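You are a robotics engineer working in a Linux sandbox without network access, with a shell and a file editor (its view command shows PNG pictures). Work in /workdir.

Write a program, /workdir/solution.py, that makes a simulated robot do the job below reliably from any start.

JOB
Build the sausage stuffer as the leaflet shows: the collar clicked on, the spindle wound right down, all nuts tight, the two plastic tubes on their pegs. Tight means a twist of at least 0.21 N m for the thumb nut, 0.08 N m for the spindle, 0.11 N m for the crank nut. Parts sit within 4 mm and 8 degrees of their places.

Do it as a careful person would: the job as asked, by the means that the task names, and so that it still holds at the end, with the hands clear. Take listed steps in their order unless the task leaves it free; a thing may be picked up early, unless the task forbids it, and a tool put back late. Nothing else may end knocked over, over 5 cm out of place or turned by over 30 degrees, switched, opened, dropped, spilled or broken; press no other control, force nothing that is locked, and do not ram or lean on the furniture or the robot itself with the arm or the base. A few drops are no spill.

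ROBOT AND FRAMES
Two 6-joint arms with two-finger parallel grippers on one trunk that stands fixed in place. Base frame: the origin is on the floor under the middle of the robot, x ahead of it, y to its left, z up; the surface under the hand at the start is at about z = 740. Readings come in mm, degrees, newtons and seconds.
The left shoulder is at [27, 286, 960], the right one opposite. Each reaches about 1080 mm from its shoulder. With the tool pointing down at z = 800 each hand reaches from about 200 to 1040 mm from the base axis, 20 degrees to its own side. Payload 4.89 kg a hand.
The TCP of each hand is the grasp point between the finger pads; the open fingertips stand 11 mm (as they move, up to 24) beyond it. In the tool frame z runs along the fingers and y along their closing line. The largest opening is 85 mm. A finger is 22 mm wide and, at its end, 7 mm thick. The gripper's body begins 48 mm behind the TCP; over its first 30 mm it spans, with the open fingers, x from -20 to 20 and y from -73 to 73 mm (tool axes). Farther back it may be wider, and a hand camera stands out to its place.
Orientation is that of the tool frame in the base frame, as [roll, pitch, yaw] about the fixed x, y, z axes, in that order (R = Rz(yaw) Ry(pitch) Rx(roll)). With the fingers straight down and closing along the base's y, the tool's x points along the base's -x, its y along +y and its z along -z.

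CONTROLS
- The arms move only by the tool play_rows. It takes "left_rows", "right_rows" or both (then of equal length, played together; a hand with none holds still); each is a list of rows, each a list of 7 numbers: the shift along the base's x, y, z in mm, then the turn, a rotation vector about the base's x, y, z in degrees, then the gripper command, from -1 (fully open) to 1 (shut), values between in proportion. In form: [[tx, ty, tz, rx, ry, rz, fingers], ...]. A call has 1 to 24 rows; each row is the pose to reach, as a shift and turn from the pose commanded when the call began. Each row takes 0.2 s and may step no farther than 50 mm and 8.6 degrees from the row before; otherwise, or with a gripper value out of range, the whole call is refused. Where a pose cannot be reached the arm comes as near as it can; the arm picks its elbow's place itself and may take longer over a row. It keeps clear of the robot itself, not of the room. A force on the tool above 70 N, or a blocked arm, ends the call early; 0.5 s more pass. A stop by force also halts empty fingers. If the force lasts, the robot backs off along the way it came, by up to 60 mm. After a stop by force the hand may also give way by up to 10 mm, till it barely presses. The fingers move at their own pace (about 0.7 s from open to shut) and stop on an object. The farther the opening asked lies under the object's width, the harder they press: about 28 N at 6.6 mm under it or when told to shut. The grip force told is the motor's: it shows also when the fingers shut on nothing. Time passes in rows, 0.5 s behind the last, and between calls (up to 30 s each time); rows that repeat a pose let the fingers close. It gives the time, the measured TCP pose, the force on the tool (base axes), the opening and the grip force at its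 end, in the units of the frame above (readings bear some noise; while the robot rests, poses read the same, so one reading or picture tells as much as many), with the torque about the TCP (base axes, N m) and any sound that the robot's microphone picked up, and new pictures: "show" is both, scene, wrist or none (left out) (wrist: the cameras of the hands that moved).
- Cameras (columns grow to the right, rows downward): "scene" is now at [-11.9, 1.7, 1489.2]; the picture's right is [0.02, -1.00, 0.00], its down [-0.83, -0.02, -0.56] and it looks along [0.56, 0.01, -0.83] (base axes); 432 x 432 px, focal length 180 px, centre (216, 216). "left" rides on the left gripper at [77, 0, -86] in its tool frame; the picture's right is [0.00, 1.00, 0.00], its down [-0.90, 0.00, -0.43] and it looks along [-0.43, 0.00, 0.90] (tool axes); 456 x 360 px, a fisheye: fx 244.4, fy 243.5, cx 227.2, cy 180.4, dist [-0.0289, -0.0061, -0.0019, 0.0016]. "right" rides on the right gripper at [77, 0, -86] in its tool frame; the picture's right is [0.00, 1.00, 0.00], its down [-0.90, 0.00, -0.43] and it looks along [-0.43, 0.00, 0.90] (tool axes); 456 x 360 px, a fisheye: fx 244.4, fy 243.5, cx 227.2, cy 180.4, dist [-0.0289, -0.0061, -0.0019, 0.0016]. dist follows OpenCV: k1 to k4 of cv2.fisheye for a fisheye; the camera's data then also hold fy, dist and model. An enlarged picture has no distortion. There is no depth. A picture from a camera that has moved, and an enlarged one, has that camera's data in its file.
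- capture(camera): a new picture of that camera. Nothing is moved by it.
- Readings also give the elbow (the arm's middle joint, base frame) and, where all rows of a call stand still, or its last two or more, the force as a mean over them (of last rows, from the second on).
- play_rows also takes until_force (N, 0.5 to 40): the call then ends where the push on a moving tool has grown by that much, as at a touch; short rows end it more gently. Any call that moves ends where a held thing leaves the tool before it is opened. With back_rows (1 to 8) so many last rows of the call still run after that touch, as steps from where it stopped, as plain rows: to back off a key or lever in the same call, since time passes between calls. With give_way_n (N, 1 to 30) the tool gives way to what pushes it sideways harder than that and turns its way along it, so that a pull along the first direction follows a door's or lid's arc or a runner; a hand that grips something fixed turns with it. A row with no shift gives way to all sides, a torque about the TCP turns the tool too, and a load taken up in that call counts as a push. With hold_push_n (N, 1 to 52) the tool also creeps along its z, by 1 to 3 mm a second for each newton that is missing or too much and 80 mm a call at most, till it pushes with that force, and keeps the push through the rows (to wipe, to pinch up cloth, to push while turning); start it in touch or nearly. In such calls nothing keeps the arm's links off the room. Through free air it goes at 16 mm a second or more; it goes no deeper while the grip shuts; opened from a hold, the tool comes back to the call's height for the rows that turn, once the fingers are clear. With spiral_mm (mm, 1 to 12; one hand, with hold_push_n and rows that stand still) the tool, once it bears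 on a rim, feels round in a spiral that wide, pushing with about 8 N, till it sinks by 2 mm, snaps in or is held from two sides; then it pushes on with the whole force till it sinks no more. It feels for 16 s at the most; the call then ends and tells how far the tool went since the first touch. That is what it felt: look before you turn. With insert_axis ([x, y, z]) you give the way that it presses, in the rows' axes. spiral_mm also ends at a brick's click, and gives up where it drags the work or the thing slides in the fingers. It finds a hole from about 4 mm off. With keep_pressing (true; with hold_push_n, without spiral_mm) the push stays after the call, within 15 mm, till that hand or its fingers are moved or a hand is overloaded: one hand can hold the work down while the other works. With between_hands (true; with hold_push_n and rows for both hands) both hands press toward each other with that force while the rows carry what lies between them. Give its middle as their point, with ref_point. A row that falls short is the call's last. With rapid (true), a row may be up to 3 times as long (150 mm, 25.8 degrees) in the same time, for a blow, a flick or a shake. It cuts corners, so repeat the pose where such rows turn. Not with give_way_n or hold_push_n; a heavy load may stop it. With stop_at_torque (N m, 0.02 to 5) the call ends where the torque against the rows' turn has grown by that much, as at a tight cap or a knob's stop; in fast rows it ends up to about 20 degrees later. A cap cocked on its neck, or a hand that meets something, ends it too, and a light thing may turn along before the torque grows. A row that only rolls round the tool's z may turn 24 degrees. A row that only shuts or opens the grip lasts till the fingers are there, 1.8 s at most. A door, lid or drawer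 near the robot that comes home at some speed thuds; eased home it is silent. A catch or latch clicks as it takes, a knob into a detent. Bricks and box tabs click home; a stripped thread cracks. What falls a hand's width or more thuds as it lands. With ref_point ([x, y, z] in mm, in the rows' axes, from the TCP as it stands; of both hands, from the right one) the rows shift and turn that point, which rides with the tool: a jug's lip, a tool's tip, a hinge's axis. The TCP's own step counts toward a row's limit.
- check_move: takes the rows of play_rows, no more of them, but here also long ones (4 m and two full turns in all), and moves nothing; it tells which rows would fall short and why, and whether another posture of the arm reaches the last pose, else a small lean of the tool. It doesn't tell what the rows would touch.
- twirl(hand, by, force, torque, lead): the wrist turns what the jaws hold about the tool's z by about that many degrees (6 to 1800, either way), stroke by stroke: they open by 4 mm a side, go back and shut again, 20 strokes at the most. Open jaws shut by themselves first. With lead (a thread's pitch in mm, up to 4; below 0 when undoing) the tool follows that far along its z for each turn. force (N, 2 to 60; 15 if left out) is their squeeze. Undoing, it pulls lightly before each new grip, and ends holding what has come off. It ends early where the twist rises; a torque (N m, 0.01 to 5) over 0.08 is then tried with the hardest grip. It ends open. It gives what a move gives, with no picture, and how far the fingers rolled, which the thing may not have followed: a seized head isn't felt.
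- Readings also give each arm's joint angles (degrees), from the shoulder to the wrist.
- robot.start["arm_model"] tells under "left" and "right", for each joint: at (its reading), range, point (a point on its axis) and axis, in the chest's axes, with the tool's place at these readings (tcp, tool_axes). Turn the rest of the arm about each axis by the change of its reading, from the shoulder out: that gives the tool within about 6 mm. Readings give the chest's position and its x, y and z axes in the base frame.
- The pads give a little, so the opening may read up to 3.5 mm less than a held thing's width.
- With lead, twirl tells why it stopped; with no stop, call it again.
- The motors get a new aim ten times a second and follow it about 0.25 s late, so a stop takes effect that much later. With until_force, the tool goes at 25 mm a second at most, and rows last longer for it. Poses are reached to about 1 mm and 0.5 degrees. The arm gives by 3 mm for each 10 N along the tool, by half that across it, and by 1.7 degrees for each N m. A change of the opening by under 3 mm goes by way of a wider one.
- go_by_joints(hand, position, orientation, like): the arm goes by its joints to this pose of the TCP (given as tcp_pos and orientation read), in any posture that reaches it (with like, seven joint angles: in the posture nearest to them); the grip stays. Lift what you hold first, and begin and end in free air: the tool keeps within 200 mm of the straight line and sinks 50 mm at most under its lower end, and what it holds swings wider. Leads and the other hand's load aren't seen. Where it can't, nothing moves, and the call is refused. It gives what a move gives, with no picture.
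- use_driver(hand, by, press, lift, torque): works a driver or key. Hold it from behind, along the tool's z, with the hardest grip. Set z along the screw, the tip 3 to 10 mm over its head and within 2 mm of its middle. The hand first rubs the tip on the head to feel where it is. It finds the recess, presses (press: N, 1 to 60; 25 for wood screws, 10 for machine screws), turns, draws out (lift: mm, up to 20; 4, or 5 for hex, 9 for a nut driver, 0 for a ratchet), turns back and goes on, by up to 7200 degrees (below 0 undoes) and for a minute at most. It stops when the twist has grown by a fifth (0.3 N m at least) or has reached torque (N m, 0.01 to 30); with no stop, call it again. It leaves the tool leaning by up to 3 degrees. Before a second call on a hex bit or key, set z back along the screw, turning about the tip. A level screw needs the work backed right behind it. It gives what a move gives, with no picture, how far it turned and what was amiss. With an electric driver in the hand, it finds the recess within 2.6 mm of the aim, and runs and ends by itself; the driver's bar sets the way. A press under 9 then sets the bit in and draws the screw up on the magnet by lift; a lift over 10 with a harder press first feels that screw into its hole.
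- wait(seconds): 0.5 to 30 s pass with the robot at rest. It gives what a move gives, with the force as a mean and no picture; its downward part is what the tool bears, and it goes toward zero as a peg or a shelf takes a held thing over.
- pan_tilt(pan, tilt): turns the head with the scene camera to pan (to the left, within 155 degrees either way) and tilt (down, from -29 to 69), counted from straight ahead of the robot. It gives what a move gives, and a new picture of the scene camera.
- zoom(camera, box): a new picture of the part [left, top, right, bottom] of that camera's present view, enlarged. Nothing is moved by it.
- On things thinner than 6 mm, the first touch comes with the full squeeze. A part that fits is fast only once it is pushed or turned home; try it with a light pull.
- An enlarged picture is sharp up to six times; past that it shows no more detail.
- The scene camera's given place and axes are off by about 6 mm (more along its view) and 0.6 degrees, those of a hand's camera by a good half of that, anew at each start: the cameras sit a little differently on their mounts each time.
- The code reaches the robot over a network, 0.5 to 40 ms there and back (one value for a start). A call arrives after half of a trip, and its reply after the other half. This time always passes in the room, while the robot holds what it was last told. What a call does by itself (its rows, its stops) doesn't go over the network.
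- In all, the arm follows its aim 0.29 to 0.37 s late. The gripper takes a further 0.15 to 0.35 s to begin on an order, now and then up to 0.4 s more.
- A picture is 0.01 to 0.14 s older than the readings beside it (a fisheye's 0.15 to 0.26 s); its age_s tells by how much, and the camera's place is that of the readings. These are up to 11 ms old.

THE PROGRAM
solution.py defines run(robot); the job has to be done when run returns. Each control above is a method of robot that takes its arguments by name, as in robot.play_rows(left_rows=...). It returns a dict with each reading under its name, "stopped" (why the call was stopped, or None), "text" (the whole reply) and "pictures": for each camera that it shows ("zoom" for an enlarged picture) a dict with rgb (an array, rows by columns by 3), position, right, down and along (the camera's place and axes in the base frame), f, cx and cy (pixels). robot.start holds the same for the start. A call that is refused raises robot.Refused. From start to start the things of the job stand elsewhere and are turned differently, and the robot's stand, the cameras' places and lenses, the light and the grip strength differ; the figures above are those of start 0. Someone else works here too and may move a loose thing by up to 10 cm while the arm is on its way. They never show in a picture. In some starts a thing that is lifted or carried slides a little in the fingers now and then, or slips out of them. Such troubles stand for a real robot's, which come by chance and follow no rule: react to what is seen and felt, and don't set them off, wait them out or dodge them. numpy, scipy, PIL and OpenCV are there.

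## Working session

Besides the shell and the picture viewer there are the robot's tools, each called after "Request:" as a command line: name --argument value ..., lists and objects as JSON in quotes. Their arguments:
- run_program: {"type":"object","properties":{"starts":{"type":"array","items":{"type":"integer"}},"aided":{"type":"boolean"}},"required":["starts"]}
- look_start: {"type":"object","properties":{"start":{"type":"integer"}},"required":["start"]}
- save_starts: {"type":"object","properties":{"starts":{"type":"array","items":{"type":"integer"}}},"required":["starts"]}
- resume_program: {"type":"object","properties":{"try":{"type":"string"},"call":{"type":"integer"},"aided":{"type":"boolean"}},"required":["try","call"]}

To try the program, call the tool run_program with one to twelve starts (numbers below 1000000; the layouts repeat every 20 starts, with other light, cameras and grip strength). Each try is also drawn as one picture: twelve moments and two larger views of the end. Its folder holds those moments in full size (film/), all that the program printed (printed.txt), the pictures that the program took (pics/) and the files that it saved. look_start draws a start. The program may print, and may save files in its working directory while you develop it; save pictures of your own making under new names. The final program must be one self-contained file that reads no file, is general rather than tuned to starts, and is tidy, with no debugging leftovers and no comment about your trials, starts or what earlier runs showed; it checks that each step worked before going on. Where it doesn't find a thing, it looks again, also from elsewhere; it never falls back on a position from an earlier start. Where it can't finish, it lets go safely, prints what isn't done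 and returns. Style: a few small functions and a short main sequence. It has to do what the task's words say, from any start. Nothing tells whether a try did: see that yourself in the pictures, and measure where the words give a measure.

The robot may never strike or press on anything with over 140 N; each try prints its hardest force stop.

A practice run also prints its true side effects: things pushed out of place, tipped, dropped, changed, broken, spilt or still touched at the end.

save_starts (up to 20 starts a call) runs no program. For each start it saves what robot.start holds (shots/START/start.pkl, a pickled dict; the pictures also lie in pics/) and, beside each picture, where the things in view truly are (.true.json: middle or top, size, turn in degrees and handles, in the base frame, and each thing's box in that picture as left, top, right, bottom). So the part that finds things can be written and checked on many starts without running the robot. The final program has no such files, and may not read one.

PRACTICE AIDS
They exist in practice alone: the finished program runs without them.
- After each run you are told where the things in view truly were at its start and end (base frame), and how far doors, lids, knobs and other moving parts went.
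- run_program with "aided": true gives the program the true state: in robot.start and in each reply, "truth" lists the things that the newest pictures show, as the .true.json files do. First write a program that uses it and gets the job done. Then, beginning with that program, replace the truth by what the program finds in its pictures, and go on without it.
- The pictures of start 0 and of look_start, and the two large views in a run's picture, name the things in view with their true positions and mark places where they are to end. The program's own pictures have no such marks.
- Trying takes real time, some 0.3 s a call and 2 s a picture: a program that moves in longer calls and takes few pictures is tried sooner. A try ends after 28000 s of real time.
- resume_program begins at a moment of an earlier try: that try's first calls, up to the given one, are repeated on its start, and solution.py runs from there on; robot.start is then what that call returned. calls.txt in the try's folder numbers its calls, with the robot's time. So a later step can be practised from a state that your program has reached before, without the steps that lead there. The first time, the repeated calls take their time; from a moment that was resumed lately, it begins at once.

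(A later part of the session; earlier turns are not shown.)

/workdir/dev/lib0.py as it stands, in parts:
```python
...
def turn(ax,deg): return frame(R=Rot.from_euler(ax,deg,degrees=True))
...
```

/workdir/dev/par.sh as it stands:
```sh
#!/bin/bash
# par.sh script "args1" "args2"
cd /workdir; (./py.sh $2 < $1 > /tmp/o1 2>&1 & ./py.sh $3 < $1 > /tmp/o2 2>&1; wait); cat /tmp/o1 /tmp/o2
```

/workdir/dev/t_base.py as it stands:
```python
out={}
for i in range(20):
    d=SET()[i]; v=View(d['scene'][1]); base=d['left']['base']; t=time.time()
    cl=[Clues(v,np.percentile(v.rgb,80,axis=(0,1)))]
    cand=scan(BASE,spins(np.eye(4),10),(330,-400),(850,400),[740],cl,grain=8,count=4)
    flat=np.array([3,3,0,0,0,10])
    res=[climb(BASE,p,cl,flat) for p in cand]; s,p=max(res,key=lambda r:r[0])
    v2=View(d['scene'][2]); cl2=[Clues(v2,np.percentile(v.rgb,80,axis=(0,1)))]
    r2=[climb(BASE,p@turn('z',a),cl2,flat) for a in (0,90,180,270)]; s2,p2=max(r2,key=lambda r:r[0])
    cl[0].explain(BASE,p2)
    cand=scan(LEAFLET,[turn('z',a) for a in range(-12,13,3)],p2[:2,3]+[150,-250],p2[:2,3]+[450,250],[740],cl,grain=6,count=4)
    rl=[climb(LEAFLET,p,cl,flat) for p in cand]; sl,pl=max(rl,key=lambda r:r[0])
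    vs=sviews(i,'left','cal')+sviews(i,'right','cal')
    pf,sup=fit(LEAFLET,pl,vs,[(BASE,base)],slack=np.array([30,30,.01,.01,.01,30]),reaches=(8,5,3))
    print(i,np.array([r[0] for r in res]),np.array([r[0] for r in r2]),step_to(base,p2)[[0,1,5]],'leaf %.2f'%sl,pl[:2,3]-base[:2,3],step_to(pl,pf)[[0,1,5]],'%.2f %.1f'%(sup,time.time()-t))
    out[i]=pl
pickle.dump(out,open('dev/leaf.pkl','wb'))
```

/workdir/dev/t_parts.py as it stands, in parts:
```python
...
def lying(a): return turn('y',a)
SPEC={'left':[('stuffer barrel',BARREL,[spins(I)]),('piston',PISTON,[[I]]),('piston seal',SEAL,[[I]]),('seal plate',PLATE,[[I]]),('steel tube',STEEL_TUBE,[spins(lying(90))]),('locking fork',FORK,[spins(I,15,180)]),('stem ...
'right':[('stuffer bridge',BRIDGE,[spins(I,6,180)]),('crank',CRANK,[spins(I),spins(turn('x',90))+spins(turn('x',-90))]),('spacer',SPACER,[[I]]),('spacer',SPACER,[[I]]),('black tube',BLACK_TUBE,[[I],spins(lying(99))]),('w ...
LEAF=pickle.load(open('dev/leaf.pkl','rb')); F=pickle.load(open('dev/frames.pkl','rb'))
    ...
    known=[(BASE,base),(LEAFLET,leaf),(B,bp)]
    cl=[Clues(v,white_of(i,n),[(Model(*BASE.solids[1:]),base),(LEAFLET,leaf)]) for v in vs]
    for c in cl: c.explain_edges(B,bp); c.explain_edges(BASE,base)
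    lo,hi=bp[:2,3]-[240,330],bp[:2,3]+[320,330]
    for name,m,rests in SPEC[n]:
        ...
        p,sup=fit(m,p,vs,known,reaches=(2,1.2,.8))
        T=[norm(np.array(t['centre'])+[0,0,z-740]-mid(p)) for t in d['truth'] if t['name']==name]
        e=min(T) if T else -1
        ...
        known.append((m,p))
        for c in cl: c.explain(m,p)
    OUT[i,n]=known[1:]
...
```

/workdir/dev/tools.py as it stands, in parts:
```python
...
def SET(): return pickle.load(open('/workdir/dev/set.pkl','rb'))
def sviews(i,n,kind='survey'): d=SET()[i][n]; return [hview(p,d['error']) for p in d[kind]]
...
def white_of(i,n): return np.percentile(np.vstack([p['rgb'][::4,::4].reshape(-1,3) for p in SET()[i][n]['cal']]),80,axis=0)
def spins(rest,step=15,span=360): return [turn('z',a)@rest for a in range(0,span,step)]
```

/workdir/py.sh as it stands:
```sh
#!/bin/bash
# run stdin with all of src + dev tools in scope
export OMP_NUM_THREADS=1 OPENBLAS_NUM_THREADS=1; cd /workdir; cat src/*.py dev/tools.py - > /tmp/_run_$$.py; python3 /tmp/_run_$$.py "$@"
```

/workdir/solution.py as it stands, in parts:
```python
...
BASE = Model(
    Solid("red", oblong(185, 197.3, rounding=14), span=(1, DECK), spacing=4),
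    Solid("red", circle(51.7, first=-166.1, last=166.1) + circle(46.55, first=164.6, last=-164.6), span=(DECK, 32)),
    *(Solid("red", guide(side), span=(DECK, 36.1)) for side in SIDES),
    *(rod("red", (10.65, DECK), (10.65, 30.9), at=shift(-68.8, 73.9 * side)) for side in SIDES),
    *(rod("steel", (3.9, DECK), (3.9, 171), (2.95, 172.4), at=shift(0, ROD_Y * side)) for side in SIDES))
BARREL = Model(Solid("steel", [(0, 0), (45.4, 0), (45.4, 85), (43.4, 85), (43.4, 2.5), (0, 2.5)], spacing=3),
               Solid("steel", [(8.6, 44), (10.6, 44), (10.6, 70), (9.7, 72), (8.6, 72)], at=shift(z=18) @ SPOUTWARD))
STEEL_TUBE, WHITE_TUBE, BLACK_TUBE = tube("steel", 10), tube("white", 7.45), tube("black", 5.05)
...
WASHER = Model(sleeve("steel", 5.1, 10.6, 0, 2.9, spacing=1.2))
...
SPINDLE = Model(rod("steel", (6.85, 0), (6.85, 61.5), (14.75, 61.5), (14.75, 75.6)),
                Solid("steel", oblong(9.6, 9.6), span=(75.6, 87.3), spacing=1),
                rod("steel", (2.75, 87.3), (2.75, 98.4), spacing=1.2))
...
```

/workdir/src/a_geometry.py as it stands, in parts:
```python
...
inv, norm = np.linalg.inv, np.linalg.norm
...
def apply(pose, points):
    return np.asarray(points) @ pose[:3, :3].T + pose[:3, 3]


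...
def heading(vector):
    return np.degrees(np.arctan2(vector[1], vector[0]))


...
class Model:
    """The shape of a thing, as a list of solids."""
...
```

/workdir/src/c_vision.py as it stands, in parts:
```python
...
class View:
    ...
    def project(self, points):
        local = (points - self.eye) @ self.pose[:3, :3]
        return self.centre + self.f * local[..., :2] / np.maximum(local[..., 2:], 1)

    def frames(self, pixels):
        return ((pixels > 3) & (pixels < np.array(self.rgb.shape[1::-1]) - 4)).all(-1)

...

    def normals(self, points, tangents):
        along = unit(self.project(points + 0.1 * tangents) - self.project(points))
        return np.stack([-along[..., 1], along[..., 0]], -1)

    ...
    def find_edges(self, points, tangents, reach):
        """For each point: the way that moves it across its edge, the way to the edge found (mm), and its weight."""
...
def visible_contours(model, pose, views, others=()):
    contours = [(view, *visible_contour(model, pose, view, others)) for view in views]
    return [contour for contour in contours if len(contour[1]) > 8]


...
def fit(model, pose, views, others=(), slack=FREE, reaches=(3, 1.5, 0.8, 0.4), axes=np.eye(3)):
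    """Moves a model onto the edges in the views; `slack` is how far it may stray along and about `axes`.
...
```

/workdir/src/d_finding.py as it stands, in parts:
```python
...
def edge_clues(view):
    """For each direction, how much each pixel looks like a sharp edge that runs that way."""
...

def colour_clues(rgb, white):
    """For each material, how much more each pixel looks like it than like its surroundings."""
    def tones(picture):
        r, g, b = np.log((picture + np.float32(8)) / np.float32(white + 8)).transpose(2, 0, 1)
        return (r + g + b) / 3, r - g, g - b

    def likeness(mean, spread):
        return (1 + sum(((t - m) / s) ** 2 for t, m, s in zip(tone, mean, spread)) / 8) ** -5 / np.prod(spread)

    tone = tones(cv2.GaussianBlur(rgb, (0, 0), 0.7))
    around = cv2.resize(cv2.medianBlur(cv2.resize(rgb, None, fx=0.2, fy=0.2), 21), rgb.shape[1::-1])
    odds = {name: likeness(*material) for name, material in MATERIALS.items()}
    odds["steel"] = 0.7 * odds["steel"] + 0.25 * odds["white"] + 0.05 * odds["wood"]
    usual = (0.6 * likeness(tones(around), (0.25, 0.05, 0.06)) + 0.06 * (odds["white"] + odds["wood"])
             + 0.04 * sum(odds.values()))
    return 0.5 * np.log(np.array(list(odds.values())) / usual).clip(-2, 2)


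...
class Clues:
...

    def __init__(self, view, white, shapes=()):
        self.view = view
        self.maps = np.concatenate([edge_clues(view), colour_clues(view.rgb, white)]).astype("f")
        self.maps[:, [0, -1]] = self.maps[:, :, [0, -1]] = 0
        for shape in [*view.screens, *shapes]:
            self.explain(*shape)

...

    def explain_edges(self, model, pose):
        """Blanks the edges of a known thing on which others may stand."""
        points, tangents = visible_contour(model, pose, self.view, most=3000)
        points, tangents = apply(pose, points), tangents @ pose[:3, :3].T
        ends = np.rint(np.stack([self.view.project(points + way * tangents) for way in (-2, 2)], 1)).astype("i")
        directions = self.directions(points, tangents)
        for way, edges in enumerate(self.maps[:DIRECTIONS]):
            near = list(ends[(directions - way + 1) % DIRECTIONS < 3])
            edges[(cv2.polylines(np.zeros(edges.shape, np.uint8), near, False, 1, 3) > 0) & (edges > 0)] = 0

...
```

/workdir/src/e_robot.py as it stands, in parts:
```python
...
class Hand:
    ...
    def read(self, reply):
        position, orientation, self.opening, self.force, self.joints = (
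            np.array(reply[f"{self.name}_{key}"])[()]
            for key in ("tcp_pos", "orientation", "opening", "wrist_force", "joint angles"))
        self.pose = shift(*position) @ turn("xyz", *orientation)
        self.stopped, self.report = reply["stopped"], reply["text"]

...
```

View /workdir/v/a.png

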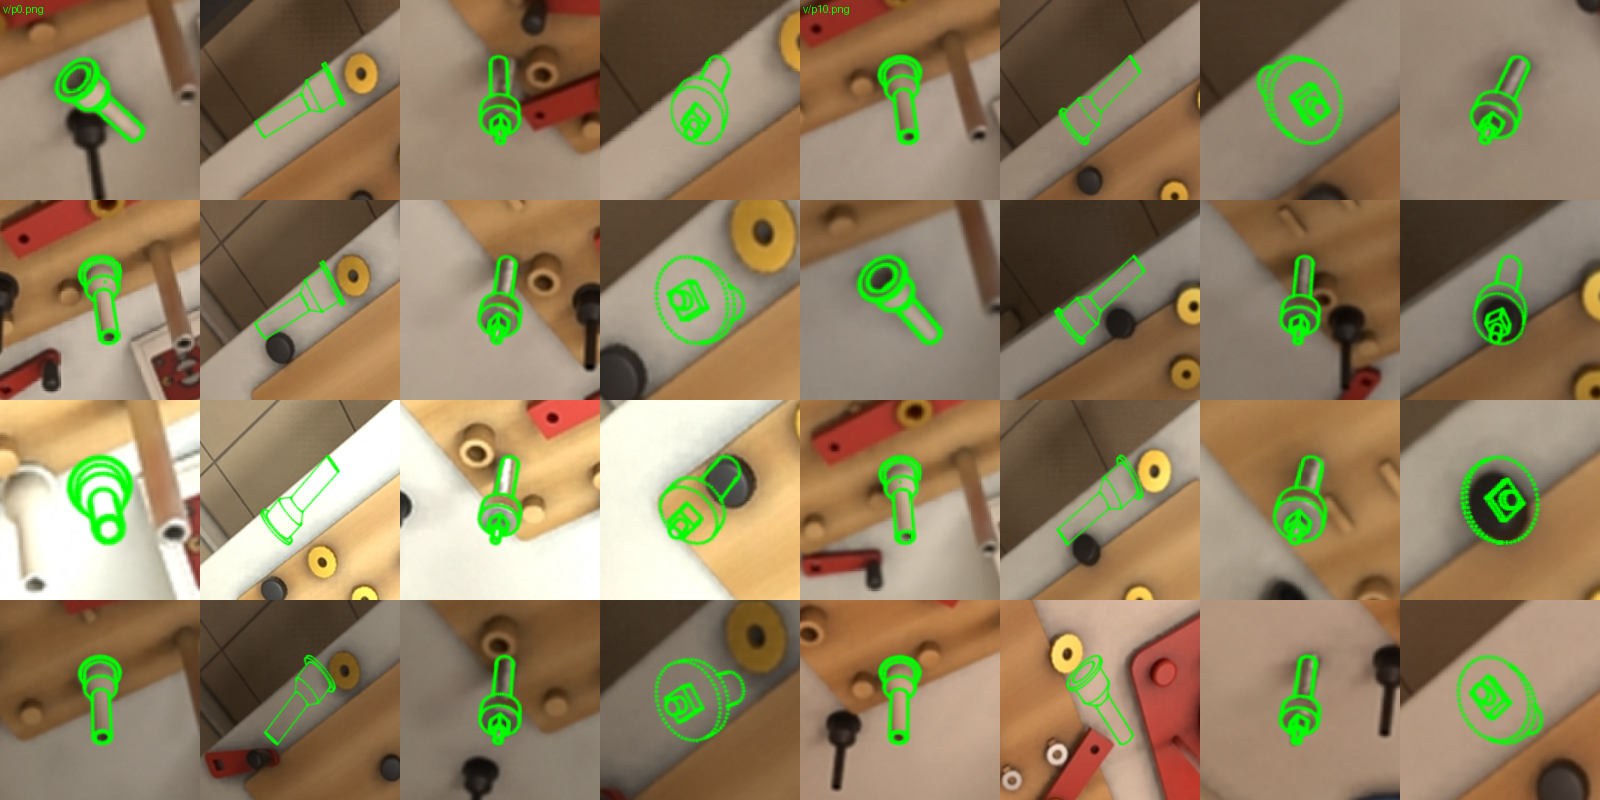

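```bash
cd /workdir && python3 - <<'EOF'
s=open('src/d_finding.py').read()
a=s.index('    def __init__(self, view, white'); b=s.index('    def explain_edges')
s=s[:a]+'''    def __init__(self, view, white, grounds=(), shapes=()):
        self.view = view
        self.maps = np.concatenate([edge_clues(view), colour_clues(view.rgb, white, ~view.covered(grounds))])
        self.maps[:, [0, -1]] = self.maps[:, :, [0, -1]] = 0
        self.explain([*view.screens, *shapes])
        for ground in grounds:
            self.explain_edges(*ground)

    def explain(self, shapes):
        """Blanks what known things cover."""
        self.maps[:, self.view.covered(shapes)] = 0

'''+s[b:]
s=s.replace("def colour_clues(rgb, white):","def colour_clues(rgb, white, bare):")
s=s.replace('''(0.6 * likeness(tones(around), (0.25, 0.05, 0.06)) + 0.06 * (odds["white"] + odds["wood"])
             + 0.04 * sum(odds.values()))''','''(0.4 * likeness(tones(around), (0.25, 0.05, 0.06)) + 0.5 * np.where(bare, odds["white"], odds["wood"])
             + 0.04 * sum(odds.values()))''').replace("/ usual).clip(-2, 2)","/ usual).clip(-2, 2).astype(\"f\")")
s+='''

def best_turn(detail, pose, views, others, angles):
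    """The pose turned about its z so that a small detail of the thing lies on the most edges."""
    def evidence(turned):
        return sum((view.find_edges(apply(turned, points), tangents @ turned[:3, :3].T, 1)[2] - 0.3).sum()
                   for view, points, tangents in visible_contours(detail, turned, views, others))

    return max((pose @ turn("z", a) for a in angles), key=evidence)
'''
open('src/d_finding.py','w').write(s)
s=open('src/c_vision.py').read()
s=s.replace('''    def normals(self''','''    def covered(self, shapes):
        """Which pixels the shapes cover."""
        covered = np.zeros(self.rgb.shape[:2], bool)
        for solid, pose in ((solid, pose) for model, pose in shapes for solid in model.solids):
            points = apply(pose @ solid.at, solid.skin)
            pixels = self.project(points)
            framed = self.frames(pixels)
            if framed.any():
                dots = np.zeros(covered.shape, np.uint8)
                dots[tuple(np.rint(pixels[framed, ::-1]).astype(int).T)] = 1
                grain = solid.spacing * self.f / np.median(norm(points[framed] - self.eye, axis=1))
                covered |= cv2.dilate(dots, np.ones((2 * int(0.7 * grain) + 3,) * 2, np.uint8)) > 0
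        return covered

    def normals(self''')
open('src/c_vision.py','w').write(s)
s=open('dev/t_parts.py').read()
s=s.replace("    for c in cl: c.explain_edges(B,bp); c.explain_edges(BASE,base)\n","")
s=s.replace("white_of(i,n),[(Model","white_of(i,n),[(B,bp),(BASE,base)],[(Model").replace("c.explain(m,p)","c.explain([(m,p)])")
s=s.replace("('white tube',WHITE_TUBE,[[I],spins(lying(97))]),('spindle',SPINDLE,[[I]]),","").replace("('washer',WASHER,[[I]])]}","('washer',WASHER,[[I]]),('white tube',WHITE_TUBE,[[I],spins(lying(97))]),('spindle',SPINDLE,[[I]])]}")
s=s.replace("('stuffer barrel',BARREL,[spins(I)])","('stuffer barrel',Model(BARREL.solids[0]),[[I]])")
s=s.replace("        T=[norm(","""        if name=='stuffer barrel':
            p=best_turn(Model(BARREL.solids[1]),p,vs,known+[(m,p)],range(0,360,4)); m=BARREL; p,sup=fit(m,p,vs,known,reaches=(2,1.2,.8)); name_yaw=heading(p[:3,0])-90-[t for t in d['truth'] if t['name']==name][0]['yaw']; line.append('%.0f'%name_yaw)
        T=[norm(""")
open('dev/t_parts.py','w').write(s)
EOF
dev/par.sh dev/t_parts.py "0 1 2 3 4 5 6 7 8 9" "10 11 12 13 14 15 16 17 18 19" | sed 's#/-9.00##g'
```

```text
0 0|barr 1.41/0.03|pist 1.80|seal 2.57/0.12|plat 2.29/0.12|stee 1.11|fork 0.99|coll 2.25/0.40|brid 2.36|cran 2.16/0.55|spac 0.42|spac 0.46|blac 1.59/1.00|thum 2.76/2.41|thum 2.41/0.72|cran 2.46/0.56|wash 2.38|wash 2.32|whit* 1.11/0.70 ERR4|spin 0.82/0.15 27s
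1 0|barr 1.61/0.06|pist 1.57|seal 2.62/0.10|plat 2.32/0.12|stee 1.21|fork 0.90|coll 2.04/0.54|brid 2.50|cran 2.10|spac 0.55|spac 0.32|blac 2.18/0.50|thum 2.47/2.44|thum 2.44/0.32|cran 2.13/0.41|wash 2.45|wash 2.30|whit 1.12/0.54|spin 1.24/0.14 17s
2 1|barr 1.46/0.11|pist 1.75|seal 2.72/0.11|plat 2.29/0.19|stee 1.09|fork 0.81|coll 2.15/0.34|brid 2.46|cran 2.12/0.51|spac 0.56|spac 0.48|blac 1.83/0.93|thum 2.31/2.07|thum 2.07/0.30|cran 2.29/0.39|wash 2.23|wash 2.14|whit 1.21/0.79|spin 0.79/0.13 19s
3 1|barr 1.48/0.13|pist 1.81|seal 2.09/0.10|plat 2.31/0.17|stee 0.99|fork 1.04|coll 2.44/0.28|brid 2.45|cran 2.14/0.50|spac 0.56|spac 0.52|blac 2.06/0.38|thum 2.17/2.05|thum 2.05/0.47|cran 2.24/0.35|wash 2.29|wash 2.11|whit 0.72/0.66|spin 0.95/0.14 23s
4 1|barr 1.24/0.07|pist 1.73|seal 2.66/0.13|plat 2.37/0.17|stee 1.11|fork 0.83|coll 1.68/0.53|brid 2.34|cran 2.04/0.60|spac 0.64|spac 0.54|blac 1.91/0.88|thum 2.45/2.20|thum 2.20/0.44|cran 2.32/0.46|wash 2.39|wash 2.29|whit 1.17/0.59|spin 1.16/0.13 27s
5 1|barr 1.37/0.08|pist 1.96|seal 2.81/0.09|plat 2.11/0.30|stee 1.12|fork 0.89|coll 1.80/0.45|brid 2.45/0.70|cran 2.19|spac 0.42|spac 0.34|blac 2.07/0.65|thum 2.72/2.46|thum 2.46/0.46|cran 2.28/0.34|wash 2.31|wash 2.20|whit 1.21/0.57|spin 1.22/0.05 20s
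6 1|barr 1.49/0.09|pist 2.02|seal 2.82/0.12|plat 0.98/0.18|stee 0.99|fork 0.99|coll 2.00/0.62|brid 2.45|cran 2.06/0.50|spac 0.68|spac 0.45|blac 1.50/0.54|thum 2.59/2.49|thum 2.49/0.34|cran 2.18/0.40|wash 2.28|wash 2.12|whit 1.32/0.53|spin 0.75/0.10 27s
7 1|barr 1.64/0.16|pist 1.26|seal 2.61/0.20|plat 2.33/0.31|stee 1.27 ERR6|fork 0.72|coll 1.93/0.46|brid 2.39/0.73|cran 2.17/1.07|spac 0.56|spac 0.35|blac 1.65/0.92|thum 2.49/2.08|thum 2.08/0.48|cran 2.46/0.31|wash 2.30|wash 2.11|whit 1.32/0.53|spin 0.93/0.25 24s
8 1|barr 0.85/0.03|pist 1.70|seal 2.57/0.09|plat 2.30/0.15|stee 1.15|fork 1.09|coll 2.35/0.20|brid 2.27/0.32|cran 2.11/0.43|spac 0.78|spac 0.37|blac 2.05/0.70|thum 2.61/2.45|thum 2.45/0.52|cran 2.34/0.50|wash 2.44|wash 2.33|whit 1.26/0.69|spin 1.02/0.26 23s
9 1|barr 1.46/0.08|pist 1.72|seal 2.55/0.11|plat 1.95/0.16|stee 1.21|fork 0.93|coll 2.20/0.32|brid 2.32|cran 2.19/0.62|spac 0.58|spac 0.60|blac* 2.09/1.23|thum 2.60/2.54|thum 2.54/0.47|cran 2.22/0.50|wash 2.28|wash 2.27|whit 1.43/0.84|spin 0.94/0.24 27s
10 1|barr 1.30/0.11|pist 1.81|seal 2.70/0.10|plat 2.30/0.32|stee 1.11|fork 0.88|coll 1.84/0.44|brid 2.51|cran 2.26|spac 0.62|spac 0.65|blac* 2.21/1.32|thum 2.66/2.42|thum 2.42/0.40|cran 2.41/0.44|wash 2.49|wash 2.38|whit 0.97/0.45|spin 0.56/0.13 27s
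11 3|barr 1.39/0.07|pist 1.99|seal 2.83/0.08|plat 0.97/0.13|stee 1.12 ERR4|fork 0.80|coll 2.15/0.55|brid 2.26|cran 2.35|spac 0.40|spac 0.54|blac* 1.97/1.18|thum 2.42/1.70|thum 1.70/0.59|cran 2.38/0.53|wash 2.49|wash 2.32|whit 1.14/0.66|spin 0.69/0.16 17s
12 2|barr 1.49/0.12|pist 1.89|seal 2.74/0.12|plat 2.06/0.21|stee 1.01|fork 0.85|coll 2.15/0.36|brid 2.47/0.88|cran 2.10|spac 0.50|spac 0.67|blac 1.87/1.01|thum 2.69/2.52|thum 2.52/0.53|cran 2.32/0.75|wash 2.50|wash 2.29|whit* 1.38/0.91|spin 1.04/0.16 17s
13 1|barr 1.49/0.07|pist 1.90|seal 2.62/0.12|plat 0.96/0.15|stee 1.31|fork 1.05|coll 2.23/0.72|brid 2.52|cran 2.07|spac 0.62|spac 0.40|blac* 2.32/1.66|thum 2.71/2.60|thum 2.60/0.45|cran 2.43/0.44|wash 2.43|wash 2.22|whit 1.32/0.51|spin 1.49/0.21 28s
14 1|barr 1.21/0.14|pist 1.73|seal 2.84/0.10|plat 2.15/0.15|stee 1.16|fork 0.94|coll 2.23/0.38|brid 2.32|cran* 2.38/1.02|spac 0.59|spac 0.62|blac 1.99/0.92|thum 2.61/2.35|thum 2.35/0.59|cran 2.38/0.72|wash 2.19|wash 2.24|whit 1.20/0.53|spin 0.61/0.13 34s
15 1|barr 1.58/0.15|pist 1.90|seal 2.98/0.16|plat 0.83/0.18|stee 1.22|fork 0.91|coll 2.29/0.45|brid 2.56/0.71|cran 2.24/0.48|spac 0.53|spac 0.34|blac 1.68/0.86|thum 2.25/1.86|thum 1.86/0.65|cran 2.36/0.44|wash 2.46|wash 2.31|whit 1.17/0.64|spin 1.11/0.17 26s
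16 1|barr 1.46/0.09|pist 1.80|seal 2.73/0.16|plat 2.30/0.17|stee 1.14|fork 0.97|coll 1.77/0.57 ERR4|brid 2.43/0.64|cran 2.21|spac 0.70|spac 0.63|blac 2.04/0.67|thum 2.75/2.55|thum 2.55/0.73|cran 2.41/0.40|wash 2.43|wash 2.26|whit 1.58/0.74|spin 1.10/0.06 22s
17 2|barr 1.47/0.19|pist 1.83|seal 2.83/0.10|plat 2.34/0.17|stee 1.18 ERR7|fork 0.82 ERR5|coll 2.13/0.46|brid 2.38/0.65|cran 2.16|spac 0.75|spac 0.78|blac 2.07/0.46|thum 2.44/2.43|thum 2.43/0.36|cran 1.93/0.39|wash 2.39|wash 2.24|whit 1.11/0.46|spin 1.22/0.20 20s
18 1|barr 1.68/0.09|pist 1.95|seal 2.60/0.10|plat 1.33/0.17|stee 1.16|fork 0.98|coll 2.14/0.17|brid 2.49|cran* 2.36/1.08|spac 0.61|spac 0.25|blac* 2.38/1.20|thum 2.63/2.40|thum 2.40/0.49|cran 2.32/0.42|wash 2.47|wash 2.32|whit 1.00/0.54|spin 1.23/0.09 34s
19 1|barr 1.48/0.17|pist 1.93|seal 2.87/0.09|plat 2.54/0.97|stee 1.18|fork 1.02|coll 2.20/0.29|brid 2.41/0.40|cran 1.91/0.86|spac 0.61|spac 0.50|blac 1.65/0.74|thum 2.70/1.92|thum 1.92/0.60|cran 2.48/0.42|wash 2.43|wash 2.19|whit 0.95/0.70|spin 1.20/0.26 31s
```

```bash
cd /workdir
./py.sh <<'EOF'
d=SET()[2]['start']
print(d['text'][:1500]); print(d['arm_model']['left']['range'])
EOF
head -5 runs/015_start111/calls.txt; ls runs/015_start111
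```

```text
t: 0.0
left_tcp_pos: [549.2, 112.6, 985.4]
left_orientation: [-180.0, 0.0, 180.0]
left_wrist_force: [-0.6, 0.1, 0.6]
left_torque: [-0.03, -0.03, -0.01]
left_opening: 85.4
left_grip_force: 0.0
left_joint angles: [18.7, 13.4, 0.0, 98.5, 111.9, 90.0, 18.8]
left_elbow: [152.8, 379.8, 1373.1]
right_tcp_pos: [615.0, -275.9, 1018.8]
right_orientation: [180.0, 0.0, -180.0]
right_wrist_force: [0.1, -0.2, 0.0]
right_torque: [0.0, 0.0, 0.01]
right_opening: 85.4
right_grip_force: 0.1
right_joint angles: [1.0, 11.3, 0.0, 96.0, 107.3, 90.0, 1.0]
right_elbow: [143.1, -414.3, 1376.5]
chest position: [0.1, 0.0, 959.9]
chest axes: [[1.0, 0.0, 0.0], [0.0, 1.0, 0.0], [0.0, 0.0, 1.0]]
head pan, tilt: [-5.8, 61.6]
[[-170.0, 170.0], [-95.0, 112.0], [0.0, 0.0], [2.0, 164.0], [-66.0, 273.0], [-170.0, 170.0], [-175.0, 175.0]]
1 4.5 s play_rows
2 7.5 s play_rows
3 7.5 s capture
4 7.6 s zoom
5 7.6 s zoom
calls.txt
data.pkl
film.png
printed.txt
solution.py
```

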